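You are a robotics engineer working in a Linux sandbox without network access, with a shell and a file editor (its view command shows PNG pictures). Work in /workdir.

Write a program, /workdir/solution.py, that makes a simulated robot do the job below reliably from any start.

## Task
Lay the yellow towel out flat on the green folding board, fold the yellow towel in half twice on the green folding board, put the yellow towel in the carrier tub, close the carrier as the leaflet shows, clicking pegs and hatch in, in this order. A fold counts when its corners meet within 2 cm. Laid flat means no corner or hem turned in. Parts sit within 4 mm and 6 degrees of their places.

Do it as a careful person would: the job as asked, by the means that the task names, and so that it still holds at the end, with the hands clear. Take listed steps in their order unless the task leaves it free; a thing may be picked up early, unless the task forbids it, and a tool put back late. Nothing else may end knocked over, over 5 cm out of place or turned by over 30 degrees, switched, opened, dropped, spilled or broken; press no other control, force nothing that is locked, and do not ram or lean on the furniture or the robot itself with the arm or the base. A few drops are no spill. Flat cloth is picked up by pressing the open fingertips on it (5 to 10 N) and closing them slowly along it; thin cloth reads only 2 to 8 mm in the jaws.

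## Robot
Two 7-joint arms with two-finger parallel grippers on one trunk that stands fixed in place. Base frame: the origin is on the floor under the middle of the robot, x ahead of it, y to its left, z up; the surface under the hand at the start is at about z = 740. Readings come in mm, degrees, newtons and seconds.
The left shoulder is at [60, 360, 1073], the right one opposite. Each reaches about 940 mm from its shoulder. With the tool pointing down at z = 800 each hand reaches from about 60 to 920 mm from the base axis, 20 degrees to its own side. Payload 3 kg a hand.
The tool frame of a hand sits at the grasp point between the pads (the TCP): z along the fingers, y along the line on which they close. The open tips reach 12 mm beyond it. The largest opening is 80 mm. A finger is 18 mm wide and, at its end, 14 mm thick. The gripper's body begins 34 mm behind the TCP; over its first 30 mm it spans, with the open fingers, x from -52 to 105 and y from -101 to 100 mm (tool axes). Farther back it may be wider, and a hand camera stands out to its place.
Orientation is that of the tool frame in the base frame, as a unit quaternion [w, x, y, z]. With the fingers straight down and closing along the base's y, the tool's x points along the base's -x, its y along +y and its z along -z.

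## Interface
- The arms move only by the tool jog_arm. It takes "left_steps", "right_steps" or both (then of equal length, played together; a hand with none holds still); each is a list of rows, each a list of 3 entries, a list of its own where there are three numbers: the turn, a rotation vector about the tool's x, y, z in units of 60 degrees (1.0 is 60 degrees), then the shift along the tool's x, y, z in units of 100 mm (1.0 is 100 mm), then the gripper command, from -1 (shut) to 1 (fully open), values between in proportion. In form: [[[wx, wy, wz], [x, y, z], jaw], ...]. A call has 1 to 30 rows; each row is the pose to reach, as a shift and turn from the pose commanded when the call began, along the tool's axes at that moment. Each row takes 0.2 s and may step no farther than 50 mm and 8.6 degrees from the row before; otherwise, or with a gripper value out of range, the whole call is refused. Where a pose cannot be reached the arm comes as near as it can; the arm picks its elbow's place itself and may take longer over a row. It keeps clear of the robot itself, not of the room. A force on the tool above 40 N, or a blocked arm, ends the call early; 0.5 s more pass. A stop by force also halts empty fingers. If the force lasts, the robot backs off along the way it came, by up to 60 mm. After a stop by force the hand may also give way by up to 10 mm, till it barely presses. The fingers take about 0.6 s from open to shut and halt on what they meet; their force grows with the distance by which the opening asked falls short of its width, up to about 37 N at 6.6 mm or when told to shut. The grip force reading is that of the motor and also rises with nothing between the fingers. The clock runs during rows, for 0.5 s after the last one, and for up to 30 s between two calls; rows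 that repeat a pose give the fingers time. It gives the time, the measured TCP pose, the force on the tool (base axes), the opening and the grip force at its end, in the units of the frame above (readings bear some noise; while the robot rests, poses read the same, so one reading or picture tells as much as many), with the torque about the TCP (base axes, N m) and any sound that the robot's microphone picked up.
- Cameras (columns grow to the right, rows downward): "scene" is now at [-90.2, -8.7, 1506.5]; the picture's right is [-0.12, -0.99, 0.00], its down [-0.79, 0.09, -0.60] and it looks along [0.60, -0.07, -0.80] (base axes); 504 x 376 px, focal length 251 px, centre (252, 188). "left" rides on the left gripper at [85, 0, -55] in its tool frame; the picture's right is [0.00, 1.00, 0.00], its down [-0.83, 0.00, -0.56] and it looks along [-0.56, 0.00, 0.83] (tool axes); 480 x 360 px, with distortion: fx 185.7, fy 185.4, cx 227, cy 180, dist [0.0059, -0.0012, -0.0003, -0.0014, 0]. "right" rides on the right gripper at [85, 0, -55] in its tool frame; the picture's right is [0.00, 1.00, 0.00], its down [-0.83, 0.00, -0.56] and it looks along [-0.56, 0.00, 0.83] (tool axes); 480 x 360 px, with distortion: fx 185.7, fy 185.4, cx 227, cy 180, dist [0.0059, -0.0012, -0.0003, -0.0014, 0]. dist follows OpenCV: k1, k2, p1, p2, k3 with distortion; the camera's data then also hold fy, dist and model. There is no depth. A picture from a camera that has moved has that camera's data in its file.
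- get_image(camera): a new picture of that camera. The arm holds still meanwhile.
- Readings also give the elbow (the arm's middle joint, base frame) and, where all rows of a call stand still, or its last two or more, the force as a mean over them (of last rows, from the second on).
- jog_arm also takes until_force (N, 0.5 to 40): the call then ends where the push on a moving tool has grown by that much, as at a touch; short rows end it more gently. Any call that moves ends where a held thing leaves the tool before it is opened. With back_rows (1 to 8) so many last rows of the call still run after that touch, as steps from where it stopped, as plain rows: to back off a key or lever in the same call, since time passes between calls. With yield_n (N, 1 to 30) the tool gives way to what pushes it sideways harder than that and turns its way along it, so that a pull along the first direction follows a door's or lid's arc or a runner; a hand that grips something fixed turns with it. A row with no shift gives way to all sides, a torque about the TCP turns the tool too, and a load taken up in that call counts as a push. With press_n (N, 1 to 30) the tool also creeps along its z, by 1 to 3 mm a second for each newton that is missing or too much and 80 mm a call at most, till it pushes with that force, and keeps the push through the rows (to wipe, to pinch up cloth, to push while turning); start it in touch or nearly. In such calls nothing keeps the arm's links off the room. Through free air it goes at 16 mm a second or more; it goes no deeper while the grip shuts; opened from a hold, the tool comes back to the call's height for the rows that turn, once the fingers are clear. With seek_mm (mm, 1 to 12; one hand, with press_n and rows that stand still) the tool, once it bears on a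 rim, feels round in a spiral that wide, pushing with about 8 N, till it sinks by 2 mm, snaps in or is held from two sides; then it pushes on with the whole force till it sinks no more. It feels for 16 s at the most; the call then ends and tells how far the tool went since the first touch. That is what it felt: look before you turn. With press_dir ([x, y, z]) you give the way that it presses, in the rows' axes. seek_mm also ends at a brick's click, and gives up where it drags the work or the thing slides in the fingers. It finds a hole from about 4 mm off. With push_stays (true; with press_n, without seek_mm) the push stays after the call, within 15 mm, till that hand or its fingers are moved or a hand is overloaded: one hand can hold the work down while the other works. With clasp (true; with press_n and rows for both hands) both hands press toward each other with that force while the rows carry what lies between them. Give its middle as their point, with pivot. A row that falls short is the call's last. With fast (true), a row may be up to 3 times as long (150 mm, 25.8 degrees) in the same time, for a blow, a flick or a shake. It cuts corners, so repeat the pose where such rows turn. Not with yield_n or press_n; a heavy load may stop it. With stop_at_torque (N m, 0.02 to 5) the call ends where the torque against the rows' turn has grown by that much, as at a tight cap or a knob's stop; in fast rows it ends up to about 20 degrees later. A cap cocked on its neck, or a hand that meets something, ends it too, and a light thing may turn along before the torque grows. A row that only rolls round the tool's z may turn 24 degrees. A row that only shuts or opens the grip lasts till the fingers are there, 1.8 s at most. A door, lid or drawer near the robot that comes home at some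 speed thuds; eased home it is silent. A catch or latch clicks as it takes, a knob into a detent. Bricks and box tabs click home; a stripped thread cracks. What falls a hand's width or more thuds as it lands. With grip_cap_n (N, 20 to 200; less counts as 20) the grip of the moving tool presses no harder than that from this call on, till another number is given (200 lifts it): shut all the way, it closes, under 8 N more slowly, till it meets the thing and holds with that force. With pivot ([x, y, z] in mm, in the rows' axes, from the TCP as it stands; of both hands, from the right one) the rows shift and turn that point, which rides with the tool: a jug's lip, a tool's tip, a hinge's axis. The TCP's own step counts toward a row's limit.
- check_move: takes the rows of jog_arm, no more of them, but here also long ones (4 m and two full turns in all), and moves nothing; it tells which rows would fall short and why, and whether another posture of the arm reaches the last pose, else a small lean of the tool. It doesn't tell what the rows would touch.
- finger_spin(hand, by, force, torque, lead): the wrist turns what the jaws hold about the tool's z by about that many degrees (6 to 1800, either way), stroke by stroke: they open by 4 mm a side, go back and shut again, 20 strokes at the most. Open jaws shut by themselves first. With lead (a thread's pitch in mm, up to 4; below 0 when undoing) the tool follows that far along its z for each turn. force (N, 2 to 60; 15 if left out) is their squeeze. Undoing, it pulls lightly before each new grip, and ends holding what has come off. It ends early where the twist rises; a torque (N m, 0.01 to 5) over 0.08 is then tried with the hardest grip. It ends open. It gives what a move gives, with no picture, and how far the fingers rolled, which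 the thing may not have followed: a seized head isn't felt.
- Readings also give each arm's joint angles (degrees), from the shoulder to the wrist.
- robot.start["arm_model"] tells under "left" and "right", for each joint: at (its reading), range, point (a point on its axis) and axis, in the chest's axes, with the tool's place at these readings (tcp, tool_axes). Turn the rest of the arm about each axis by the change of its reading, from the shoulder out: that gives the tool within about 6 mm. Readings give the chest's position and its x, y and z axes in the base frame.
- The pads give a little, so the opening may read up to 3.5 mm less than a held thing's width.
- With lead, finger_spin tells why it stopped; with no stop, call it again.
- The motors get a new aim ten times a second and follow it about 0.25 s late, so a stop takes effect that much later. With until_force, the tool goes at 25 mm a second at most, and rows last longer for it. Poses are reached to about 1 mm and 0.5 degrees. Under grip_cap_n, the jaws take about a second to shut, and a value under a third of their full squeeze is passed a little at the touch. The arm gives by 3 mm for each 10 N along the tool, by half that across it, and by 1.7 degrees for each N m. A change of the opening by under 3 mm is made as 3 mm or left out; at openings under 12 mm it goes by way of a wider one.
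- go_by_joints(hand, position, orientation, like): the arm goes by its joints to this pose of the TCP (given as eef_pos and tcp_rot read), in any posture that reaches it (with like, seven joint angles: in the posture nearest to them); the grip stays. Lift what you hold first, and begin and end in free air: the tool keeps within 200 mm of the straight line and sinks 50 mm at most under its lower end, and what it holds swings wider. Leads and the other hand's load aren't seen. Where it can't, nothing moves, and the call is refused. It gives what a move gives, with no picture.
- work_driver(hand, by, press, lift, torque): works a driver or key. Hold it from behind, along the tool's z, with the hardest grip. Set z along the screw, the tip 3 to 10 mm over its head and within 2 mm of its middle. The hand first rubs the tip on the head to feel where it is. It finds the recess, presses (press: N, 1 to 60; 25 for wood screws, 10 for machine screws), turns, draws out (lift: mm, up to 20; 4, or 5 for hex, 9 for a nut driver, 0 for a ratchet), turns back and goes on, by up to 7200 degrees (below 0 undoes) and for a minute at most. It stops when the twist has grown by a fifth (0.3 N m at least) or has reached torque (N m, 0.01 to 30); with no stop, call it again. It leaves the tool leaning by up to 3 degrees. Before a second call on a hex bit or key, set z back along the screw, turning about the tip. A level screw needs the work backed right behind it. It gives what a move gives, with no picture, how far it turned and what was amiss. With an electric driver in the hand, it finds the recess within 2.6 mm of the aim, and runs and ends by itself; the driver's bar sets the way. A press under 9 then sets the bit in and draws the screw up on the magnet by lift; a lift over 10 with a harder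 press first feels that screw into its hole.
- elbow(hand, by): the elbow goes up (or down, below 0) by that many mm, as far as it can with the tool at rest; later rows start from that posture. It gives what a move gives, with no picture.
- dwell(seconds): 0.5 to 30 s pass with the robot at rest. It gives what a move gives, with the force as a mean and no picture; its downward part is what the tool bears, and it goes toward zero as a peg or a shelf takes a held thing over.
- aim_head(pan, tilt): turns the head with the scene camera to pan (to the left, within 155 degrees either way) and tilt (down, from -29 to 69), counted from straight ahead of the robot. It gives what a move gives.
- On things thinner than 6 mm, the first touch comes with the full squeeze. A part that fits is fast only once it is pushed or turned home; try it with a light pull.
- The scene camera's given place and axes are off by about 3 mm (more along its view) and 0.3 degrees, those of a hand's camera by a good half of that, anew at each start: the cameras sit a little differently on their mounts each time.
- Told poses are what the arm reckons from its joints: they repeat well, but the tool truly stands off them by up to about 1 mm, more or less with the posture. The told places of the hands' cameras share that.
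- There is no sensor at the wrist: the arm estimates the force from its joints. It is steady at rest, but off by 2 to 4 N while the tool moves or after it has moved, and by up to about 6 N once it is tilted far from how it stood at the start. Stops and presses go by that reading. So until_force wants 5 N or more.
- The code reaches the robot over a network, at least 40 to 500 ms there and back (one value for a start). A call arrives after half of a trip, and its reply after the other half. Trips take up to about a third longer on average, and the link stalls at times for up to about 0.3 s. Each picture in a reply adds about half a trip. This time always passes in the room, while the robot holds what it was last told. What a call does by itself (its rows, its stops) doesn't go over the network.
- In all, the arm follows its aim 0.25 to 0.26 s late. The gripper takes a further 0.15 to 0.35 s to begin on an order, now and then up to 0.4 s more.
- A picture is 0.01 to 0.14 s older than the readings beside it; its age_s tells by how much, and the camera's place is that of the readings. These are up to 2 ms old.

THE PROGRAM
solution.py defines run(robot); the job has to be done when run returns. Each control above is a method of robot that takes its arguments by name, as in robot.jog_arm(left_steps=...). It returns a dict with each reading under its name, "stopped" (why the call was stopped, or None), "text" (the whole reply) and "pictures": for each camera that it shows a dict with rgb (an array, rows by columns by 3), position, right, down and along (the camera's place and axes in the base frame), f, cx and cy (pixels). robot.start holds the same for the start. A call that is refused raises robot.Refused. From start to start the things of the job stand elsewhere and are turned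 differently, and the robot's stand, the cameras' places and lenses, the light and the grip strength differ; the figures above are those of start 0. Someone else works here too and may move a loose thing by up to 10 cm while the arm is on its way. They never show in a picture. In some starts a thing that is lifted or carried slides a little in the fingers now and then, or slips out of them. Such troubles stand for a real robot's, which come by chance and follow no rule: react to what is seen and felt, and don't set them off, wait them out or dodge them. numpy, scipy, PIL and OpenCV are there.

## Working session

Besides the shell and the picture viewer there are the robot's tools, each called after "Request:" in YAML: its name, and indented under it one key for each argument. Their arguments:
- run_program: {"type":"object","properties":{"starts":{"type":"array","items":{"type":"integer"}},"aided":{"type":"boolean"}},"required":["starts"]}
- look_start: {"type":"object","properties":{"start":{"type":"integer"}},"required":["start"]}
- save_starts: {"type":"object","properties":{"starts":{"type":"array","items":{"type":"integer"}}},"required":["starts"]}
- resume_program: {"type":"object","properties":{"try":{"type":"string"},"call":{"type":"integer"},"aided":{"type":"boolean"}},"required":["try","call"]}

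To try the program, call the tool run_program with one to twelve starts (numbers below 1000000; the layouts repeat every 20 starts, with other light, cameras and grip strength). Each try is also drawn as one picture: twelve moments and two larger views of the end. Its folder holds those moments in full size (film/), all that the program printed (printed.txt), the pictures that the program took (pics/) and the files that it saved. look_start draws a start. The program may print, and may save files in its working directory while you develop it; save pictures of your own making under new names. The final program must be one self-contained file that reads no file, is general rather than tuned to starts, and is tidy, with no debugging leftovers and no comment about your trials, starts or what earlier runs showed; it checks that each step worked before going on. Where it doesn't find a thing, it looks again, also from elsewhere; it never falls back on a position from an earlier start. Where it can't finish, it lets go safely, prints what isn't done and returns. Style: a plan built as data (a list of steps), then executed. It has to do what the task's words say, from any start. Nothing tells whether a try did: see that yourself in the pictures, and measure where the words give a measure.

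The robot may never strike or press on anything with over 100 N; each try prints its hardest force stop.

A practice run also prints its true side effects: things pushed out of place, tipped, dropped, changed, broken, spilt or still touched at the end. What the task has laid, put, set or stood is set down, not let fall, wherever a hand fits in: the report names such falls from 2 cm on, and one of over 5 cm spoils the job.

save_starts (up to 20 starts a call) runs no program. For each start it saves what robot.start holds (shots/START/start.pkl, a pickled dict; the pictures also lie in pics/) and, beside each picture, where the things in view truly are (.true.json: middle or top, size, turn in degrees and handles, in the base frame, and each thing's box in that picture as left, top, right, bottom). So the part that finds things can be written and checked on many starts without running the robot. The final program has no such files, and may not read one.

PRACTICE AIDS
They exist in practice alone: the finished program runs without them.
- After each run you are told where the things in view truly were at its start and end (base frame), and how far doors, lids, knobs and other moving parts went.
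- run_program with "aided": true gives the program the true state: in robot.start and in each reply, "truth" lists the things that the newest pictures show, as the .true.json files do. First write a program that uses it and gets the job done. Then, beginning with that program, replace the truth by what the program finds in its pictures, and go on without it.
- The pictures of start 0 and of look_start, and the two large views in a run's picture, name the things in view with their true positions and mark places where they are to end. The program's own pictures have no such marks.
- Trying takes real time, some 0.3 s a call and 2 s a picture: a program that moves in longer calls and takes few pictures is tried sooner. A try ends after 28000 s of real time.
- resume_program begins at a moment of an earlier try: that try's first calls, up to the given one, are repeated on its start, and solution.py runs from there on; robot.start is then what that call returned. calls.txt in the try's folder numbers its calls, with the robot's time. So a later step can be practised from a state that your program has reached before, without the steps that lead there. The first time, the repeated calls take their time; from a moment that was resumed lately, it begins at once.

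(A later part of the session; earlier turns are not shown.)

```bash
cd /workdir/dev; ls; cp -r /workdir/dev /workdir/dev_bak9 2>/dev/null; wc -l p*.py; cat p7_parts.py
```

```text
base0.py
build.sh
d1.py
d10.py
d11.py
d12.py
d13.py
d2.py
d3.py
d4.py
d5.py
d6.py
d7.py
d8.py
d9.py
devtail.py
ds.py
dv.py
e1.py
e2.py
e3.py
e4.py
e5.py
e6.py
e7.py
e8.py
e9.py
ed.py
f2.sh
k.py
last.sh
lg.sh
m1.py
m2.py
m3.py
mont.py
old_p6.txt
old_p6_crease.txt
old_p6_straddle.txt
old_stow.txt
p0_head.py
p1_geometry.py
p2_camera.py
p3_arm.py
p4_robot.py
p5_find.py
p6_towel.py
p7_parts.py
p8_plan.py
pv.py
rp.py
sec.sh
st.sh
st2.sh
strip.py
sv.py
t1.py
t10.py
t11.py
t12.py
t13.py
t14.py
t15.py
t16.py
t17.py
t18.py
t19.py
t2.py
t20.py
t21.py
t22.py
t23.py
t24.py
t25.py
t26.py
t27.py
t28.py
t29.py
t3.py
t30.py
t31.py
t32.py
t33.py
t34.py
t35.py
t36.py
t37.py
t38.py
t39.py
t4.py
t40.py
t41.py
t42.py
t43.py
t44.py
t45.py
t46.py
t47.py
t48.py
t5.py
t50.py
t51.py
t52.py
t53.py
t54.py
t55.py
t56.py
t57.py
t58.py
t59.py
t6.py
t60.py
t61.py
t62.py
t63.py
t64.py
t65.py
t66.py
t67.py
t68.py
t69.py
t7.py
t70.py
t71.py
t72.py
t73.py
t74.py
t75.py
t76.py
t77.py
t8.py
t80.py
t81.py
t82.py
t83.py
t84.py
t85.py
t86.py
t87.py
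t88.py
t89.py
t9.py
t90.py
t91.py
t92.py
t93.py
t94.py
t95.py
t96.py
t97.py
tl.sh
v1.py
var.sh
vt.py
zv.py
    77 p0_head.py
    81 p1_geometry.py
   221 p2_camera.py
   128 p3_arm.py
   266 p4_robot.py
   315 p5_find.py
   526 p6_towel.py
   391 p7_parts.py
    85 p8_plan.py
    10 pv.py
  2100 total


# ---------------------------------------------------------------- handling the rigid parts

Grip = collections.namedtuple('Grip', 'pose width opening fits price')
Reach = collections.namedtuple('Reach', 'cost pose angles')
Move = collections.namedtuple('Move', 'cost hand grip take put origin goal')
NOWHERE = Reach(np.inf, None, None)

# Each part's place: the thing it goes into, its pose there, how deep it sinks in, and from what height on it has entered.
HOMES = {
    'cover': ('tub', frame([0, 0, SEAT]), 9.0, 4.5),
    'peg near': ('cover', frame([-146, 0, 17]), 18.0, 14.5),
    'peg far': ('cover', frame([146, 0, 17]), 18.0, 14.5),
    'hatch': ('cover', frame([-80, 0, PLATE + 12.7]), 6.8, 3.3),
    'bottle': ('cover', frame([85, 0, PLATE + 32]), 11.0, 4.0),
}
CLICKING = ('peg', 'hatch')
REGRIP = 1.5


def grips(kind):
    """The ways to hold a part, as the tool in the part's frame; those for tight spots have a price."""
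    if kind == 'cover':
        return [Grip(frame([0, 0, 102], tool(yaw, lean)), 14, 40, True, 0)
                for yaw in (-90, 90) for lean in (0, -15, 15, -30, 30)]
    leans = {'peg': (3, 6, 12, 20, 60, 75, 90, 105, 120, 135), 'hatch': (0, 15, 30),
             'bottle': (0, 20, 40, 55, 65, 75, 90, 105, 120)}[kind]
    width, ways = 2 * RADII[kind], []
    for lean in sorted({sign * lean for lean in leans for sign in (-1, 1)}):
        cosine, sine = abs(np.cos(np.radians(lean))), abs(np.sin(np.radians(lean)))
        end_on = abs(lean) <= 30
        along = 15 if kind == 'bottle' else (TIP * cosine + 9 * sine - 5.5) * end_on
        rise = max(TIP * sine + 9 * cosine + 1.5 - RADII[kind], 5 * (kind == 'peg' and end_on)) * (kind != 'hatch')
        shifts = (0, -15, -34) if kind == 'bottle' and abs(lean) > 50 else (0,)
        for shift, more in itertools.product(shifts, (0,) if end_on else (0, 3, 6.5)):
            if rise + more < 7:
                pose = frame([-np.sign(lean) * (rise + more), 0, along + shift], tool(0, lean))
                ways += [Grip(pose, width, width + slack, kind != 'peg' or end_on, more / 6 - shift / 100 + price)
                         for slack, price in ((20, 0), (9, 0.5))]
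    for side in (-90, 90):
        if kind == 'bottle':
            ways.append(Grip(frame([17, 0, -5.5], turn(X, side) @ tool(0, -90)), 75, OPEN, False, 3))
        if kind == 'peg':
            for skew, middle, width, price in ((0, -9, 35, 0.3), (20, -8, 35, 1), (-20, -8, 35, 1), (70, 0, 23, 1), (-70, 0, 23, 1)):
                ways += [Grip(frame([rise, 0, middle], turn(X, side + skew) @ tool(0, -90)), width, width + slack, False,
                              price + more) for rise in (3.5, 6) for slack, more in ((18, 0), (9, 0.5))]
    return ways


def head_grips(kind):
    """The ways to hold an overturned peg by its head, or an overturned hatch across its flange."""
    leans = [sign * lean for lean in range(100, 180, 15) for sign in (-1, 1)]
    if kind == 'hatch':
        return [Grip(frame([0, 0, -11.2], tool(0, lean)), 56, opening, False, 0) for lean in leans for opening in (78, 68)]
    return [Grip(frame([0, 0, 5.5 - np.abs(toward(lean)) @ [TIP, 9, 0]], tool(0, lean)), 20, opening, False, 0)
            for lean in leans for opening in (40, 29)]


def outline_balls(kind):
    """A thing as points all over its boxes."""
    return np.vstack([lattice(*(np.linspace(a, b, int((b - a) / 40) + 2) for a, b in zip(low, high)), [0])
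                      for low, high in SHAPES[kind]])


def hover(pose, share=1.0):
    """Where the hand waits and looks before it takes something, or a share of the way there."""
    return shifted(pose, share * (65 * Z if pose[2, 2] < -0.85 else 28 * Z - 42 * pose[:3, 2]))


class Parts:
    """Taking, re-gripping and fitting the cover, the pegs, the hatch and the bottle."""

    def __init__(self, hands, eyes):
        self.hands, self.eyes, self.things = hands, eyes, hands.things
        self.held = None
        self.fitted = {}
        self.missed = collections.defaultdict(list)

    def rests(self, name):
        """Free places where a part can be set down to be gripped anew."""
        kind, board, cover = kind_of(name), self.things['board'], self.things['cover']
        if kind == 'cover':
            places = [board @ level(0, y, 16, yaw) for y in (40, -20) for yaw in range(0, 360, 45)]
        elif kind == 'hatch':
            places = [board @ frame([x, y, 16 + 19.5]) for x, y in ((0, 40), (0, -60))]
        else:
            places = [board @ lying(0, 20, 16 + RADII[kind], yaw) for yaw in range(0, 360, 30)]
        if kind == 'peg':
            places += [cover @ lying(x, side * 79, PLATE + 10, -90 * side) for x in (-37.5, 37.5, 100) for side in (-1, 1)]
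        return self.vacant(name, places, ('board', 'cover'))

    def vacant(self, name, places, floors):
        room = clearance(posed(outline_balls(kind_of(name)), places), self.hands.obstacles([name, *floors])[1:])
        return [place for place, free in zip(places, room) if free > 15]

    def reaches(self, name, places, ways):
        """The best way to each grip at each place, by hand, place and grip. The part lies at the first place."""
        hands, best = self.hands, collections.defaultdict(lambda: NOWHERE)
        groups = collections.defaultdict(list)
        spins = np.array([level(0, 0, 0, spin) for spin in ([0] if name == 'cover' else range(0, 360, 9))])
        for (where, place), (how, grip) in itertools.product(enumerate(places), enumerate(ways)):
            poses = place @ spins[::1 if abs(place[2, 2]) < 0.9 else 2] @ grip.pose
            usable = (np.abs(poses[:, 2, 1]) < (0.32 if where == 0 else 0.17)) & (poses[:, 2, 2] < 0.02)
            groups[grip.opening] += [(where, how, pose) for pose in poses[usable]]
        for opening, group in filter(lambda item: item[1], groups.items()):
            wheres, hows, poses = (np.array(column) for column in zip(*group))
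            balls = posed(hand_balls(opening, 2), poses)
            free = clearance(balls, hands.obstacles([name])) > 0.5
            if not free.any():
                continue
            wheres, hows, poses, balls = wheres[free], hows[free], poses[free], balls[free]
            risk = 1.0 * (clearance(balls, hands.obstacles([name], 3.5)) < 0.5)
            for missed in self.missed[name]:
                risk += 2 * (np.abs((poses[:, :3, 1:3] * missed[:3, 1:3]).sum(1)).min(1) > 0.93)
            prices = 0.3 * (1 + poses[:, 2, 2]) + 2 * np.abs(poses[:, 2, 1]) + risk * (wheres == 0)
            shares = [0.7 if np.allclose(place, self.eyes.home(name)) else 1.0 for place in places]
            courses = [[hover(pose, shares[where]), hover(pose, 0.35), pose] for where, pose in zip(wheres, poses)]
            for hand in HANDS:
                costs, angles = hands.rate(hand, courses, opening, [name])
                for where, how, pose, cost, posture in zip(wheres, hows, poses, costs + prices, angles):
                    if cost < best[hand, where, how].cost:
                        best[hand, where, how] = Reach(cost, pose, posture)
        return best

    def moves(self, name, places):
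        """A function that gives the best move of a part between two of the places, by their numbers."""
        ways = (head_grips if tilt_of(places[0]) > OVERTURNED else grips)(kind_of(name))
        takes = self.reaches(name, places[:1], ways)
        costs = [min(takes[hand, 0, how].cost for hand in HANDS) + grip.price for how, grip in enumerate(ways)]
        ways = [grip for how, grip in enumerate(ways) if not grip.price or how in np.argsort(costs)[:8]]
        best = self.reaches(name, places, ways)

        def move(start, end, home=False):
            options = [Move(best[hand, start, how].cost + best[hand, end, how].cost + grip.price, hand, grip,
                            best[hand, start, how], best[hand, end, how], places[start], None if home else places[end])
                       for hand in HANDS for how, grip in enumerate(ways) if grip.fits or not home]
            return min(options, key=lambda option: option.cost)
        return move

    def plan(self, name):
        """The next move of a part: straight home if one grip serves both ends, else to a rest on the way."""
        places = [self.things[name], self.eyes.home(name), *self.rests(name)]
        move, rests = self.moves(name, places), range(2, len(places))
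        onward = {rest: move(rest, 1, True).cost + REGRIP for rest in rests}
        onward = {rest: min(onward[rest], *(move(rest, other).cost + REGRIP + onward[other] for other in rests))
                  for rest in rests}
        direct = move(0, 1, True)
        hides_home = name == 'cover' and places[0][2, 3] > BOARD_TOP + 10
        chains = [] if hides_home else [(direct.cost, direct)]
        chains += [(move(0, rest).cost + onward[rest], move(0, rest)) for rest in rests]
        cost, first = min(chains, key=lambda chain: chain[0], default=(np.inf, direct))
        log('PLAN', name, 'direct', direct.cost, 'best', cost, first.hand, first.goal[:3, 3] if first.goal is not None else 'home', *([] if not np.isfinite(cost) else ['take z', (first.take.pose[:3, 2] * 10).round().astype(int), first.take.cost, 'put z', (first.put.pose[:3, 2] * 10).round().astype(int), first.put.cost, 'w', first.grip.width, first.grip.opening]))
        if not np.isfinite(cost):
            raise Trouble(f'there is no way to take the {name} to its place')
        return first

    def transfer(self, name, places):
        """Lift a thing and set it down at the best of some places."""
        move = self.moves(name, [self.things[name], *places])
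        best = min((move(0, end + 1) for end in range(len(places))), key=lambda option: option.cost, default=NOWHERE)
        log('TRANSFER', name, best.cost, *([best.hand, best.goal[:3, 3], tilt_of(best.goal), best.take.pose[:3, 2] * 10, best.put.pose[:3, 2] * 10] if np.isfinite(best.cost) else []))
        if not np.isfinite(best.cost):
            raise Trouble(f'there is no room to move the {name}')
        self.take(name, best)
        self.set_down(best.put, best.goal)
        self.missed[name].clear()

    def put_aside(self, name, away):
        places = [shifted(self.things[name], far * away + aside * np.cross(Z, away))
                  for far, aside in lattice((45, 70), (0, -30, 30))]
        self.transfer(name, self.vacant(name, places, ()))

    def tip_over(self, name):
        """Set an overturned part down on the board, tilted so far back that it sinks onto its side or its foot."""
        tilts = {'peg': (105, 120), 'hatch': (50, 70)}[kind_of(name)]
        places = [self.things['board'] @ level(0, 20, 16, yaw) @ touching(kind_of(name), tilt)
                  for yaw, tilt in lattice(range(0, 360, 45), tilts)]
        self.transfer(name, self.vacant(name, places, ['board']))
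        self.things[name] = frame(at_height(self.things[name][:3, 3], BOARD_TOP)) @ stances(kind_of(name), 'board')[0]

    def check_hold(self):
        name, move = self.held
        if not move.grip.width - 5 < self.hands.opening(move.hand) < move.grip.width + 3:
            raise Trouble(f'the {name} is not in the jaws as it should be')

    def sight(self, name, move):
        """Wait above a part and look at it; gives the tool pose that takes it, or None if it is not seen there."""
        before, planned = self.things[name], move.take.pose
        self.hands.travel(move.hand, hover(planned), move.take.angles, OPEN)
        picture = self.eyes.take(move.hand)
        if not self.eyes.find(picture, name):
            return None
        now, sight = self.things[name], unit(before[:3, 3] - picture.position)
        goal, shift = now @ np.linalg.inv(before) @ planned, (now - before)[:3, 3]
        if sight[2] > -0.4:
            across = unit(np.cross(sight, Z))
            goal = shifted(planned, across * (across @ shift))
        elif name != 'cover' and now[2, 2] * before[2, 2] > 0.7:
            goal = shifted(planned, shift)
        log('CORR', name, goal[:3, 3] - planned[:3, 3], angle_between(goal, planned), LASTSCORE[0] * 100)
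        return goal if np.linalg.norm((goal - planned)[:3, 3]) < 14 and angle_between(goal, planned) < 14 else None

    def take(self, name, move):
        """Grip and lift a part. If it is not seen from above its grip, a look from elsewhere must show it unmoved."""
        hands, hand, before = self.hands, move.hand, self.things[name]
        goal = self.sight(name, move)
        if goal is None:
            self.things[name] = before
            now, goal = self.eyes.look(name, [hand]), move.take.pose
            log('AGAIN', name, (now - before)[:3, 3])
            if np.linalg.norm((now - before)[:3, 3]) > 4 or now[:, 2] @ before[:, 2] < 0.98 or name == 'cover':
                raise Trouble(f'the {name} has moved')
            hands.travel(hand, hover(goal), move.take.angles)
        self.missed[name].append(goal)
        hands.move(hand, hover(goal), hold=2, opening=move.grip.opening)
        hands.move(hand, hover(goal, 0.4), step=15, until_force=12)
        hands.move(hand, goal, step=5, until_force=10)
        hands.jaws([hand], *np.arange(move.grip.opening - 3.5, move.grip.width - 4, -3.5), 0)
        self.held = name, move._replace(take=move.take._replace(pose=goal), origin=self.things[name])
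        self.check_hold()
        hands.load[hand] = posed(outline_balls(kind_of(name)), [np.linalg.inv(move.grip.pose)])[0]
        del self.things[name]
        hands.move(hand, shifted(goal, 12 * Z), shifted(goal, 45 * Z), step=8)
        self.check_hold()

    def carry_to(self, reach, height):
        """Bring what is held to that height above a tool pose."""
        hand, above = self.held[1].hand, shifted(reach.pose, height * Z)
        self.hands.travel(hand, above, self.hands.arms[hand].refine(above[None], reach.angles[None])[0][0])

    def let_go(self):
        hands, (_, move) = self.hands, self.held
        pose = hands.pose(move.hand)
        hands.jaws([move.hand], min(hands.opening(move.hand) + 5, OPEN), move.grip.opening)
        self.held, hands.load[move.hand] = None, NO_LOAD
        hands.through({move.hand: [hover(pose, 0.35), hover(pose, 0.7)]}, step=12)

    def set_down(self, reach, place):
        name, move = self.held
        self.carry_to(reach, 40)
        if self.hands.opening(move.hand) > 3:
            self.hands.through({move.hand: [shifted(reach.pose, -0.5 * Z)]}, step=3, until_force=7)
            self.things[name] = place
        self.let_go()

    def put_back(self):
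        """Set what is still held down where it was taken; if the grip failed or lost it, just open."""
        if self.held:
            move = self.held[1]
            if len(self.hands.load[move.hand]) and self.hands.opening(move.hand) > 3:
                self.hands.through({move.hand: [shifted(self.hands.pose(move.hand), 40 * Z)]}, step=8)
                self.set_down(move.take, move.origin)
            else:
                self.let_go()

    def push(self, hand, force, rows, **options):
        """Press straight down; tells if the arm could do so."""
        down = (-Z @ self.hands.pose(hand)[:3, :3]).tolist()
        stopped = self.hands.jaws([hand], *[0] * rows, press_n=force, press_dir=down, **options)
        log('PUSH', force, options, self.hands.pose(hand)[:3, 3])
        return not stopped and 'out of reach' not in self.hands.reading['text']

    def push_till_snap(self, hand, *forces):
        for force in forces:
            if 'snap' in self.hands.heard or not self.push(hand, force, 8):
                break

    def line_up(self, reach, height):
        """Bring a held part above its hole, and look past it at the cover; gives the reach that leads in."""
        hands, (name, move) = self.hands, self.held
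        for _ in range(3):
            self.carry_to(reach, height)
            self.check_hold()
            before, picture = self.things['cover'], self.eyes.take(move.hand)
            picture.seen &= ~picture.cover_up(carry(picture.hand, hands.load[move.hand][:, :3]), 6)
            self.eyes.find(picture, 'cover')
            if self.things['cover'][2, 3] != before[2, 3] or angle_between(self.things['cover'], before) > 45:
                self.things['cover'] = before
                log('LINE', name, 'unseen', LASTSCORE[0] * 100)
            aimed, reach = reach, reach._replace(pose=self.things['cover'] @ np.linalg.inv(before) @ reach.pose)
            log('LINE', name, (reach.pose - aimed.pose)[:3, 3], angle_between(reach.pose, aimed.pose), LASTSCORE[0] * 100)
            if span(reach.pose[:3, 3], aimed.pose[:3, 3]) < 7:
                return reach
        raise Trouble(f'the hole for the {name} cannot be made out')

    def sink(self, reach):
        """Lower what is held into its place, feeling for the way if it lands on the rim; tells if it has clicked."""
        hands, (name, move) = self.hands, self.held
        *_, depth, entered = HOMES[name]
        slack = 9 if name == 'bottle' else 3
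        if name == 'cover':
            self.carry_to(reach, depth + 22)
        else:
            reach = self.line_up(reach, depth + 22 + 17 * (name == 'bottle'))
        self.check_hold()
        hands.forget('snap')

        def lack():
            return (hands.pose(move.hand) - reach.pose)[2, 3]

        hands.through({move.hand: [shifted(reach.pose, rise * Z) for rise in (depth + 14, -4 - slack)]}, step=2, until_force=7)
        log('LACK', (hands.pose(move.hand) - reach.pose)[:3, 3], hands.force(move.hand), np.array(hands.reading[move.hand + '_wrist_torque']) * 100)
        if 1.5 < lack() < depth + 25:
            self.push_till_snap(move.hand, *((11, 17) if kind_of(name) in CLICKING else (9,)))
            log('LACK', (hands.pose(move.hand) - reach.pose)[:3, 3])
            if lack() > entered and 'snap' not in hands.heard:
                self.push(move.hand, 12, 2, seek_mm=7)
                log('LACK seek', (hands.pose(move.hand) - reach.pose)[:3, 3])
        if not -2.5 - slack < lack() < entered and 'snap' not in hands.heard:
            raise Trouble(f'the {name} does not go in')
        if kind_of(name) in CLICKING:
            self.push_till_snap(move.hand, 17, 24)
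            log('LACK', (hands.pose(move.hand) - reach.pose)[:3, 3])
            found = frame(at_height(hands.pose(move.hand)[:3, 3], reach.pose[2, 3]), reach.pose[:3, :3])
            self.things['cover'] = shifted(self.things['cover'], (found - reach.pose)[:3, 3])
            self.fitted[name] = move.hand, reach._replace(pose=np.linalg.inv(self.things['cover']) @ found)
        clicked = 'snap' in hands.heard and lack() < 4
        self.things[name] = self.eyes.home(name)
        self.let_go()
        return clicked

    def press_home(self, name):
        """Push on a part's top with the shut fingertips; tells how far it then stands proud."""
        hands, (hand, reach) = self.hands, self.fitted[name]
        pose = self.things['cover'] @ reach.pose
        if span(hands.pose(hand)[:3, 3], pose[:3, 3]) > 30:
            hands.travel(hand, hover(pose, 0.7), reach.angles)
        top = self.eyes.home(name)[2, 3] + PROFILES[kind_of(name)][-1][0]
        pose = frame(at_height(pose[:3, 3], top + np.abs(pose[2, :3]) @ [9, 0, TIP]), pose[:3, :3])
        hands.move(hand, shifted(pose, 28 * Z), opening=0, hold=4)
        hands.forget('snap')
        hands.through({hand: [shifted(pose, -2 * Z)]}, step=3, until_force=7)
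        self.push_till_snap(hand, 14, 22, 30)
        lack = (hands.pose(hand) - pose)[2, 3]
        log('PROUD', name, lack)
        hands.through({hand: [shifted(pose, 30 * Z)]}, step=12)
        return lack

    def check_place(self, name):
        """See that a part lies where it belongs; the carrier may have shifted a little under it."""
        home = self.eyes.home(name)
        pose = self.eyes.look(name)
        log('CHECK', name, (pose - home)[:3, 3], LASTSCORE[0] * 100, self.hands.heard)
        if name == 'cover':
            fine = span(pose[:3, 3], home[:3, 3]) < 15 and abs((pose - home)[2, 3]) < 4 and angle_between(pose, home) < 6
        else:
            if span(pose[:3, 3], home[:3, 3]) > 4:
                self.eyes.look('cover')
            fine = np.linalg.norm((pose - self.eyes.home(name))[:3, 3]) < 5 and pose[2, 2] > 0.99
        if not fine:
            raise Trouble(f'the {name} is not in its place')

    def insert(self, name):
        """Bring a part into its place, by way of rests where it has to be gripped anew; tells if it has clicked."""
        if name != 'cover':
            self.eyes.look('cover')
        for _ in range(6):
            if tilt_of(self.eyes.look(name)) > OVERTURNED:
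                self.tip_over(name)
                continue
            move = self.plan(name)
            if move.goal is None and name == 'cover':
                self.eyes.look('tub', [move.hand])
                move = self.plan(name)
            self.take(name, move)
            if move.goal is None:
                return self.sink(move.put)
            self.set_down(move.put, move.goal)
            self.missed[name].clear()
        raise Trouble(f'the {name} never came to lie so that it could be fitted')

    def place(self, name):
        self.insert(name)
        self.check_place(name)

    def click_in(self, name):
        """A part that has clicked is never pulled out again, only pressed; so are the others if one came loose."""
        hands = self.hands
        if name in self.fitted or not self.insert(name):
            clicked, lack = 'snap' in hands.heard, self.press_home(name)
            clicked |= 'snap' in hands.heard
            if lack > (3.5 if clicked else 1.2):
                if not clicked:
                    del self.fitted[name]
                raise Trouble(f'the {name} does not click in')
        if 'pop' in hands.heard:
            hands.forget('pop')
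            for other in self.fitted:
                if self.press_home(other) > 3.5:
                    raise Trouble(f'the {other} has come loose')
```

```bash
cd /workdir/dev; cat p0_head.py p1_geometry.py p5_find.py p8_plan.py
```

```text
"""Fold the towel twice, lay it in the tub and close the carrier as the leaflet shows.

Lengths are in mm, angles in degrees, forces in newtons; poses are 4 x 4 frames.
"""
import collections
import itertools

import cv2
import numpy as np
from scipy.optimize import least_squares, minimize
from scipy.spatial.transform import Rotation

X, Y, Z = np.eye(3)
LEFT, RIGHT = HANDS = ('left', 'right')
SIDE = {LEFT: 1, RIGHT: -1}
OTHER = {LEFT: RIGHT, RIGHT: LEFT}

# The robot.
TIP = 12.0
OPEN = 80.0
CAMERA_AT = np.array([85.0, 0.0, -55.0])
CAMERA_LEAN = 34.2
PAD_MIDDLE = (0.4, 5.0, 1.9)
ELBOW_RANGE = (32.0, 166.0)
JOINT_ROOM = 22.0
OTHER_SHOULDER_ROOM = 275.0
NEAR_SINGULAR = 0.04
POSTURES = ((0, 15, 0, 120, 0, 50, -45), (45, 25, -55, 120, 25, 50, -45), (-45, 25, 55, 120, -25, 50, -45),
            (-45, 10, 55, 155, 140, -10, -130), (25, 10, -45, 158, -125, -10, 90), (-25, 75, 60, 55, -65, 75, -90),
            (-60, 8, 50, 160, -140, 0, -60), (60, 8, -50, 160, 140, 0, -100), (-94, -14, 85, 159, -142, -25, -50),
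            (-85, 19, 99, 160, 134, -27, 50), (-102, 68, 88, 154, -85, 68, -132))
NO_LOAD = np.empty((0, 4))
CRUISE = 900.0

# The large things: each frame lies in the middle of the underside, with x along the table's depth once in place.
LARGE = ('board', 'tub', 'cover')
BLOCKS = ('peg-block', 'bottle-block')
TABLE = 740.0
BOARD_TOP = TABLE + 16
PLATE = 73.0
SEAT = 53.0
COVER_LEVELS = (TABLE, BOARD_TOP, TABLE + SEAT)
SHEET = (420.0, 300.0)
SHEET_LEAN = 28.0

# The small parts are turned bodies, as (z, radius); each frame lies in the middle of what the jaws take.
PROFILES = {
    'peg': ((-26.5, 2.5), (-24.5, 4), (-8.5, 4), (-8.5, 10), (8.5, 10)),
    'hatch': ((-19.5, 23), (-12.7, 23), (-12.7, 28), (-9.7, 28), (-9.7, 10), (8, 10)),
    'bottle': ((-60, 3), (-43, 3), (-43, 13), (-32, 13), (-32, 17), (32, 17)),
}
RADII = {'peg': 10.0, 'hatch': 10.0, 'bottle': 17.0}
OVERTURNED = 130.0

# Boxes that hold each thing, by two corners.
SHAPES = {
    'board': [((-150, -205, 0), (150, 205, 16))],
    'tub': [((-128, -98, 0), (128, 98, 62)), ((-159, -16, 38), (159, 16, 53))],
    'cover': [((-128, -98, 0), (128, 98, PLATE)), ((-132, -102, 0), (132, 102, 13)),
              ((-159, -16, 0), (159, 16, 8.5)), ((-7, -35, PLATE), (7, 35, 110))],
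    'leaflet': [((0, -210, -45), (300, 210, 1)), ((140, -210, -90), (300, 210, 0))],
    'peg-block': [((-50, -28, 0), (50, 28, 22))],
    'bottle-block': [((-70, -32, 0), (70, 32, 22)), ((-52, -18, 0), (52, 18, 34))],
    'peg': [((-10, -10, -8.5), (10, 10, 8.5)), ((-4, -4, -26.5), (4, 4, 0))],
    'hatch': [((-26, -26, -19.5), (26, 26, -8)), ((-10, -10, -8), (10, 10, 8))],
    'bottle': [((-17, -17, -43), (17, 17, 32)), ((-4, -4, -60), (4, 4, 0))],
}

# Colours as log(red / green), log(blue / green) under white light.
COLOURS = {'red': (1.0, -0.7), 'blue': (-0.62, 0.33), 'lime': (-0.66, -0.72), 'green': (-0.39, -0.13),
           'wood': (0.2, -0.42), 'yellow': (0.28, -1.2), 'pale': (-0.115, 0.07)}


class Trouble(Exception):
    """A try at a step did not work."""


# ---------------------------------------------------------------- geometry

def unit(vector):
    vector = np.asarray(vector, float)
    return vector / np.linalg.norm(vector, axis=-1, keepdims=True)


def turn(axis, degrees):
    return Rotation.from_rotvec(unit(axis) * np.radians(degrees)).as_matrix()


def heading(vector):
    return np.degrees(np.arctan2(vector[1], vector[0]))


def toward(degrees):
    return np.array([np.cos(np.radians(degrees)), np.sin(np.radians(degrees)), 0.0])


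def wrap(degrees, period=360):
    return (degrees + period / 2) % period - period / 2


def at_height(point, z):
    return np.array([point[0], point[1], z], float)


def span(a, b):
    """Level distance between two points."""
    return float(np.hypot(a[0] - b[0], a[1] - b[1]))


def tool(yaw=0.0, pitch=0.0, roll=0.0):
    """Fingers down with the camera behind them, facing yaw; pitch points them forward."""
    return turn(Z, yaw) @ turn(Y, -pitch) @ turn(X, roll) @ np.diag([-1.0, 1.0, -1.0])


def frame(position, rotation=np.eye(3)):
    pose = np.eye(4)
    pose[:3, :3], pose[:3, 3] = rotation, position
    return pose


def level(x, y, z, yaw):
    return frame([x, y, z], turn(Z, yaw))


def shifted(pose, by):
    return frame(pose[:3, 3] + by, pose[:3, :3])


def carry(pose, points):
    """Points of a frame, in the frame above it."""
    return np.asarray(points, float) @ pose[:3, :3].T + pose[:3, 3]


def rotation_vectors(matrices):
    """Axis times angle, in radians, for many rotations."""
    axes = (matrices - matrices.transpose(0, 2, 1))[:, [2, 0, 1], [1, 2, 0]]
    sines = np.linalg.norm(axes, axis=1) + 1e-12
    return axes * (np.arctan2(sines, np.trace(matrices, axis1=1, axis2=2) - 1) / sines)[:, None]


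def angle_between(a, b):
    return np.degrees(Rotation.from_matrix(a[:3, :3].T @ b[:3, :3]).magnitude())


def blend(a, b, share):
    swing = Rotation.from_matrix(a[:3, :3].T @ b[:3, :3]).as_rotvec()
    return frame(a[:3, 3] + (b[:3, 3] - a[:3, 3]) * share,
                 a[:3, :3] @ Rotation.from_rotvec(swing * share).as_matrix())


def lattice(*values):
    return np.array(list(itertools.product(*values)), float)


def kind_of(name):
    return name.split()[0]


# ---------------------------------------------------------------- finding the rigid things

def upright(pose, z, yaw=None):
    return level(pose[0, 3], pose[1, 3], z, heading(pose[:, 0]) if yaw is None else yaw)


def best_fit(fits, least):
    """The pose that fits best, if it fits well enough."""
    pose, score = max(fits, key=lambda fit: fit[1], default=(None, 0))
    LASTSCORE[0] = score
    return pose if score >= least else None
LASTSCORE=[0]


def fit_closely(picture, layer, edges, guess, reaches, wall=0.0):
    """Fit on the guess's level; a hand camera then gets to set the height too, as its own is a little off."""
    pose, agree = fit_edges(picture, layer, edges, guess, reaches, wall=wall)
    if picture.hand is not None and agree > 0.2:
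        closer, better = fit_edges(picture, layer, edges, pose, reaches[-1:] * 2, (0, 1, 2, 5), wall)
        if abs(closer[2, 3] - pose[2, 3]) < 10:
            return closer, better
    return pose, agree


def find_board(picture, known=()):
    green = picture.colour('green').clip(0.2, 0.8)
    mask = cv2.dilate(((green > 0.5) | (picture.colour('yellow') > 0.6)).astype(np.uint8), np.ones((3, 3))) > 0
    guesses = [*known, *(upright(patch, TABLE, wrap(heading(patch[:, 0]) + 90, 180))
                         for patch in picture.patches(mask, BOARD_TOP, (380, 600), (270, 450)))]
    edges = rectangle(150, 205, 16, 10, corner=10)
    return best_fit([fit_closely(picture, green, edges, guess, reaches, 16)
                     for guess in guesses for reaches in ((40, 14, 6), (14, 6))], 0.5)


def find_tub(picture, known=()):
    patches = picture.patches(picture.colour('blue') > 0.5, TABLE + 40, (200, 450), (160, 330))
    guesses = [*known, *(upright(patch, TABLE) for patch in patches)]
    edges = rectangle(128, 98, 62, 6, corner=8)
    edges = edges[np.abs(edges[:, 1]) > 24]
    return best_fit([fit_closely(picture, picture.mix(-1, 0, 1), edges, guess, reaches, 62)
                     for guess in guesses for reaches in ((40, 14, 5), (14, 5))], 0.5)


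def fit_askew(picture, holes, openings, pose):
    """Fits of a cover that leans on other things, from some guesses at its lean."""
    pose, agree = fit_edges(picture, picture.light, holes, pose, (14, 8, 5), (0, 1, 2, 5))
    for roll, pitch in lattice((-14, 0, 14), (-14, 0, 14)) if agree > 0.25 else ():
        lean = turn(X, roll) @ turn(Y, pitch)
        guess = pose @ frame(PLATE * (Z - lean @ Z), lean)
        guess, _ = fit_edges(picture, picture.light, holes, guess, (8, 5), (0, 1, 2, 5))
        askew, agree = fit_edges(picture, picture.light, openings, guess, (5, 3.5, 3.5, 2.5), range(6))
        if 2 < tilt_of(askew) < 35:
            yield askew, agree


def find_cover(picture, known=()):
    """From the blue handle, then the two round holes, then the slots; those suffice once the holes are filled."""
    holes = np.vstack([circle(85, 13.25, PLATE, 18, -1), circle(-80, 24, PLATE, 30, -1)])
    openings = np.vstack([holes, *(rectangle(28, 2, PLATE, 14, (x, side * y), outward=-1)
                                   for x in (-75, 0, 75) for side in (-1, 1) for y in (48, 60, 72))])
    handle = rectangle(7, 35, 110, 4, corner=2)
    guesses, fits = list(known), []
    for z in COVER_LEVELS:
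        for patch in picture.patches(picture.colour('blue') > 0.5, z + 100, (55, 130), (8, 70)):
            guess = upright(patch, z, heading(patch[:, 0]) + 90)
            guesses.append(fit_edges(picture, picture.mix(-1, 0, 1), handle, guess, (10, 5), wall=9)[0])
    for guess in guesses:
        for end in (guess, guess @ level(0, 0, 0, 180)):
            pose, agree = fit_edges(picture, picture.light, holes, end, (14, 6))
            if picture.hand is not None and agree > 0.3:
                pose, agree = fit_closely(picture, picture.light, openings, pose, (3.5, 2.5))
            fits.append((pose, agree))
        if known and picture.hand is not None and span(guess[:3, 3], known[0][:3, 3]) < 20:
            same_end = guess @ level(0, 0, 0, 180 * (guess[:, 0] @ known[0][:, 0] < 0))
            fits.append(fit_closely(picture, picture.light, openings, same_end, (5, 3.5, 2.5)))
    fits.sort(key=lambda fit: -fit[1])
    if picture.hand is not None and fits and fits[0][1] < 0.95:
        fits += [fit for pose, _ in fits[:3] for fit in fit_askew(picture, holes, openings, pose)]

    def doubt(pose):
        other_end = bool(known) and pose[:, 0] @ known[0][:, 0] < 0
        other_level = picture.hand is None and abs(pose[2, 3] - (known[0][2, 3] if known else TABLE)) > 8
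        return 0.15 * other_end + 0.15 * other_level + 0.05 * (tilt_of(pose) > 1)
    return best_fit([(pose, agree - doubt(pose)) for pose, agree in fits], 0.6)


def find_leaflet(picture, known=()):
    """The sheet's frame, from the tub drawn for its first step and then from its outline."""
    width, height = SHEET
    edges = rectangle(height / 2, width / 2, 0, 12, middle=(height / 2, 0), corner=10)
    drawn = np.array([height / 2 + 45, 145, 0])
    lean = turn(Y, SHEET_LEAN - 90)
    patches = picture.patches(picture.colour('blue') > 0.6, TABLE + (lean @ drawn)[2], (55, 130), (40, 100))
    guesses = [*known, *(frame(patch[:3, 3] - lean @ drawn, lean) for patch in patches)]
    return best_fit([fit_edges(picture, picture.light, edges, guess, (25, 12, 8)) for guess in guesses], 0.5)


def find_block(picture, kind, known=()):
    _, (half_x, half_y, top) = SHAPES[kind][0]
    wood = picture.colour('wood')
    wood = np.where(wood < 1.9, wood, 0).clip(0, 0.8)
    if kind == 'bottle-block':
        wood = np.maximum(wood, picture.colour('lime').clip(0, 0.8))
    solid = cv2.morphologyEx((wood > 0.5).astype(np.uint8), cv2.MORPH_OPEN, np.ones((3, 3))) > 0
    patches = picture.patches(solid, TABLE + top / 2, (2 * half_x - 15, 2 * half_x + 22), (2 * half_y - 10, 105))
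    edges = rectangle(half_x, half_y, top, 6, corner=3)
    fits = [fit_edges(picture, wood, edges, guess, (12, 6), wall=top)
            for guess in [*known, *(upright(patch, TABLE) for patch in patches)]]
    return best_fit([(pose, agree * np.isfinite(picture.sample(wood, carry(pose, edges[None, :, :3]))).mean())
                     for pose, agree in fits], 0.6)


def part_masks(picture, kind):
    """Where a small part of that kind surely is, and from 0 to 1 how much of each pixel shows one."""
    if kind == 'peg':
        red = picture.colour('red') * (picture.chroma @ [1, 0.85] > 0)
        return (red > 0.42) & (picture.mix(1, -1, 0) > 32), np.clip((red - 0.1) / 0.75, 0, 1)
    green = np.minimum((picture.colour('lime') - 0.2) / 0.55, -picture.chroma[..., 1] / 0.3 - 1).clip(0, 1)
    if kind == 'hatch':
        return green > 0.6, green
    tint = cv2.GaussianBlur(picture.chroma, (0, 0), 0.6)
    pale = tint[..., 1] - tint[..., 0]
    pale -= np.median(pale[np.abs(pale) < 0.1])
    pale *= (pale < 0.55) & (tint[..., 1] > -0.04)
    both = np.maximum(np.clip((pale - 0.04) / 0.08, 0, 1), green).astype(np.float32)
    return pale > 0.1, cv2.morphologyEx(both, cv2.MORPH_CLOSE, np.ones((3, 3)))


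def lying(x, y, z, yaw, tilt=90):
    """A turned body, tilted from upright with its tip toward yaw."""
    return frame([x, y, z], turn(Z, yaw) @ turn(Y, -tilt))


def tilt_of(pose):
    return np.degrees(np.arccos(np.clip(pose[2, 2], -1, 1)))


def touching(kind, tilt):
    """A part at that tilt, with its lowest point on a top."""
    return lying(0, 0, (np.array(PROFILES[kind]) @ toward(180 - tilt)[:2]).max(), 0, tilt)


def wrong_end(picture, pose):
    """From 0 to 1, how far a lying bottle lacks green at its cap, unless its body hides that, or has it at its base."""
    ends = [lattice([0, 6, 12], [-6, 0, 6], along) for along in ([-35, -38, -41], [22, 25, 28])]
    cap, base = np.clip(np.nan_to_num(picture.sample(picture.colour('lime'), carry(pose, ends))).mean(1) / 0.4, 0, 1)
    from_base = unit(picture.position - pose[:3, 3]) @ pose[:3, 2]
    return max((1 - cap) * np.clip((0.6 - from_base) / 0.3, 0, 1), base - cap)


def fit_part(picture, mask, kind, guess, turns=(0,)):
    """Fit a part on the level and at the tilt of the guess."""
    (x, y, z), tilt = guess[:3, 3], tilt_of(guess)
    if abs(guess[2, 2]) > 0.9:
        profile = PROFILES[kind][-2:] if kind == 'bottle' else PROFILES[kind]
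        return fit_shape(picture, mask, profile, lambda at: frame([*at, z], guess[:3, :3]), [(x, y)], (4, 4))
    guesses = [(x, y, heading(-guess[:, 2]) + by) for by in turns]
    profile = PROFILES[kind][2:] if kind == 'bottle' else PROFILES[kind]
    pose, overlap = fit_shape(picture, mask, profile, lambda at: lying(*at[:2], z, at[2], tilt), guesses, (4, 4, 15))
    return pose, overlap - (0.2 * wrong_end(picture, pose) if kind == 'bottle' else 0)


def stances(kind, floor):
    """The ways in which a part can rest on a thing, as poses above its top."""
    if floor == kind + '-block':
        return [frame([0, 0, 8.5 if kind == 'peg' else 42])]
    return [touching(kind, tilt) for tilt in {'peg': (90, 180), 'hatch': (0, 135.5), 'bottle': (90,)}[kind]]


class Eyes:
    """The cameras, and the places of the things as they show them."""

    def __init__(self, robot, hands):
        self.robot, self.hands, self.things = robot, hands, hands.things
        self.white = {}
        self.mounts = {hand: [] for hand in HANDS}

    def take(self, camera):
        raw = self.robot.get_image(camera=camera)['pictures'][camera]
        held = (self.hands.pose(camera), self.hands.opening(camera)) if camera in HANDS else ()
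        picture = Picture(raw, self.white.get(camera), *held)
        self.white[camera] = picture.white
        if held:
            mount = picture.place_by_pads() if picture.opening > OPEN - 1 else None
            if mount is not None:
                self.mounts[camera].append(mount)
            picture.mask_hand()
            if self.mounts[camera]:
                picture.position += picture.hand[:3, :3] @ (np.median(self.mounts[camera], 0) - CAMERA_AT)
        return picture

    def overviews(self, head):
        """Pictures of the whole table: from the head, then from the hands at more and more places."""
        if head:
            for hand in HANDS:
                self.hands.park(hand)
            yield self.take('scene')
        for x, y, yaw in ((480, 230, 0), (620, 400, -30), (620, 60, 0), (420, 450, 0)):
            for hand in self.hands.free():
                rotation = tool(yaw * SIDE[hand], 20 - CAMERA_LEAN)
                self.hands.travel(hand, frame([x, y * SIDE[hand], 1120] - rotation @ CAMERA_AT, rotation), opening=OPEN)
                yield self.take(hand)

    def tops(self):
        """The heights of the level tops on which something may rest."""
        return {'table': TABLE, **{name: pose[2, 3] + SHAPES[name][0][1][2] for name, pose in self.things.items()
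                                   if name in ('board', 'cover', *BLOCKS)}}

    def floor(self, point):
        """The name of the highest top at a place."""
        over = [(z, name) for name, z in self.tops().items() if name == 'table'
                or (np.abs(carry(np.linalg.inv(self.things[name]), point)[:2]) < SHAPES[name][0][1][:2]).all()]
        return max(over)[1]

    def in_sight(self, picture, point, without):
        sight = point + np.outer(np.arange(15, 300, 8), unit(picture.position - point))
        return clearance(np.hstack([sight, np.zeros((len(sight), 1))])[None], self.hands.obstacles(without))[0] > -4

    def home(self, name):
        base, pose, *_ = HOMES[name]
        return self.things[base] @ pose

    def find_part(self, picture, name, known):
        kind = kind_of(name)
        core, mask = part_masks(picture, kind)
        fits = [fit_part(picture, mask, kind, pose) for pose in known]
        sizes = {'peg': ((9, 55), (6, 42)), 'hatch': ((45, 90), (30, 75)), 'bottle': ((32, 135), (25, 70))}[kind]
        for floor, z in self.tops().items():
            for stance in stances(kind, floor):
                for patch in picture.patches(core, z + stance[2, 3], *sizes):
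                    if self.floor(patch[:3, 3]) == floor and self.in_sight(picture, patch[:3, 3], [name]):
                        for end in (0, 180)[:1 + (abs(stance[2, 2]) < 0.9)]:
                            guess = patch @ frame([0, 0, 0], turn(Z, end) @ stance[:3, :3])
                            fits.append(fit_part(picture, mask, kind, guess, range(-75, 105, 25)))
        if self.tops().get('cover') == TABLE + SEAT + PLATE:
            pose, overlap = fit_part(picture, mask, kind, self.home(name))
            if span(pose[:3, 3], self.home(name)[:3, 3]) < 4:
                fits.append((pose, overlap + 0.05))
        others = [pose for other, pose in self.things.items() if other != name and kind_of(other) == kind]

        def doubt(pose):
            return 0.06 * (tilt_of(pose) > OVERTURNED) + 0.1 * any(span(pose[:3, 3], old[:3, 3]) > 40 for old in known)
        fits = [(pose, overlap - doubt(pose)) for pose, overlap in fits
                if all(span(pose[:3, 3], other[:3, 3]) > 18 for other in others)]
        return best_fit(fits, 0.45 if picture.hand is None else 0.55)

    def find(self, picture, name):
        """Note a thing's place if the picture shows it."""
        known = [self.things[name]] if name in self.things else []
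        seen = picture.seen
        if name != 'leaflet' and 'leaflet' in self.things:
            sheet = lattice(np.linspace(22, 300, 20), np.linspace(-205, 205, 30), [0])
            picture.seen = seen & ~picture.cover_up(carry(self.things['leaflet'], sheet), 0)
        if kind_of(name) in PROFILES:
            pose = self.find_part(picture, name, known)
        elif name == 'cover':
            pose = find_cover(picture, known)
        elif name in BLOCKS:
            pose = find_block(picture, name, known)
        else:
            pose = {'board': find_board, 'tub': find_tub, 'leaflet': find_leaflet}[name](picture, known)
        picture.seen = seen
        if pose is not None and name in LARGE and tilt_of(pose) < 1:
            rest = min(COVER_LEVELS if name == 'cover' else [TABLE], key=lambda z: abs(z - pose[2, 3]))
            pose = upright(pose, rest) if abs(rest - pose[2, 3]) < 4 or name != 'cover' else pose
        if pose is not None:
            self.things[name] = pose
            if name == 'cover' and pose[2, 3] == TABLE + SEAT:
                self.things['tub'] = upright(pose, TABLE, wrap(heading(pose[:, 0]), 180))
        return pose is not None

    def survey(self, names, head=True, least=1, beside=()):
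        """Look over the table, in at least so many pictures, till these things have been seen; gives those missing.

        The things beside them are noted where they happen to be in view.
        """
        missing = set(names)
        for count, picture in enumerate(self.overviews(head), 1):
            for name in (*beside, *names):
                again = name in beside or count <= least and name not in ('board', 'tub')
                if (again or name in missing) and self.find(picture, name):
                    missing.discard(name)
            if not missing and count >= least:
                break
        return missing

    def take_stock(self):
        """The small parts that are not seen now are searched for again when their turn comes."""
        missing = self.survey(['leaflet', *LARGE, *BLOCKS, *list(HOMES)[1:]], least=3) & set(LARGE)
        if missing:
            raise Trouble(f"not to be seen: {', '.join(sorted(missing))}")

    def shift_of(self, name):
        """How a large thing has been moved since it was looked at, as far as the head can tell."""
        before = self.things[name]
        if not self.find(self.take('scene'), name) or span(self.things[name][:3, 3], before[:3, 3]) < 32:
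            self.things[name] = before
        return self.things[name] @ np.linalg.inv(before)

    def look(self, name, hands=None):
        """Look at a thing from close by, searching for it first if it is not where it was."""
        distance, height = {'board': (330, 16), 'tub': (230, 62), 'cover': (230, PLATE)}.get(name, (180, 0))
        for attempt in range(4):
            if name in self.things:
                before = self.things[name][:3, 3]
                hand, pose, angles = self.hands.viewpoint(before + height * Z, distance, hands or self.hands.free(),
                                                          slant=0 if height else 17, without=[name])
                self.hands.travel(hand, pose, angles, opening=OPEN)
                if self.find(self.take(hand), name):
                    if span(self.things[name][:3, 3], before) < 45:
                        return self.things[name]
                    continue
            if self.survey([name], head=attempt == 0, beside=BLOCKS * (name not in LARGE)):
                break
        raise Trouble(f'the {name} cannot be made out')


# ---------------------------------------------------------------- the job

# back: how many steps earlier the work is taken up again after trouble.
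Step = collections.namedtuple('Step', 'words worker action arguments back', defaults=((), 0))

PLAN = [
    Step('find the things', 'eyes', 'take_stock'),
    Step('lay the towel out flat on the board', 'towel', 'lay_flat'),
    Step('fold the towel in half', 'towel', 'fold_once', back=1),
    Step('bring the corners of the first fold together', 'towel', 'even_up', back=2),
    Step('make room for the second fold', 'job', 'make_room'),
    Step('fold the towel in half again', 'towel', 'fold_twice', back=2),
    Step('bring the corners of the second fold together', 'towel', 'match_corners', back=3),
    Step('put the towel in the tub', 'towel', 'stow'),
    Step('see that the towel lies in the tub', 'towel', 'tuck_in', back=1),
    Step('set the cover on the tub', 'parts', 'place', ('cover',)),
    Step('click the near peg in', 'parts', 'click_in', ('peg near',)),
    Step('click the far peg in', 'parts', 'click_in', ('peg far',)),
    Step('click the hatch in', 'parts', 'click_in', ('hatch',)),
    Step('stand the bottle in the cover', 'parts', 'place', ('bottle',)),
    Step('take the hands away', 'job', 'retire'),
]
TRIES = 4


class Job:
    """Works through a plan, trying a step again after trouble."""

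    def __init__(self, robot):
        self.hands = Hands(robot)
        self.eyes = Eyes(robot, self.hands)
        self.towel, self.parts, self.job = Towel(self.hands, self.eyes), Parts(self.hands, self.eyes), self

    def make_room(self):
        for _ in range(3):
            self.eyes.look('cover')
            movable = [name for name in self.towel.in_the_way() if name in HOMES]
            if not movable:
                return
            self.eyes.look(movable[0])
            self.parts.put_aside(movable[0], -self.towel.shape.left)

    def retire(self):
        for hand in HANDS:
            self.hands.park(hand)

    def attempt(self, action, *arguments):
        """Run an action; tells what went wrong, if anything did."""
        try:
            action(*arguments)
        except Exception as setback:
            log('TROUBLE', repr(setback), '' if isinstance(setback, Trouble) else traceback.format_exc()[-600:])
            return str(setback) or repr(setback)
        return None

    def recover(self):
        """Set down what is held, and leave the hands open and off the things."""
        for action in (self.parts.put_back, self.towel.release, self.hands.lift_off):
            self.attempt(action)

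    def execute(self, plan):
        """Gives the steps that are not done."""
        failures, number = collections.Counter(), 0
        while number < len(plan):
            step = plan[number]
            log('==', step.words, self.hands.robot.n)
            trouble = self.attempt(getattr(getattr(self, step.worker), step.action), *step.arguments)
            if trouble is None:
                number += 1
                continue
            print(f'Could not {step.words}: {trouble}.')
            self.recover()
            failures[number] += 1
            if failures[number] == TRIES:
                self.attempt(self.retire)
                break
            number -= step.back
        return plan[number:]


def run(robot):
    left = Job(robot).execute(PLAN)
    print('Not done: ' + '; '.join(step.words for step in left) + '.' if left else 'The job is done.')
```

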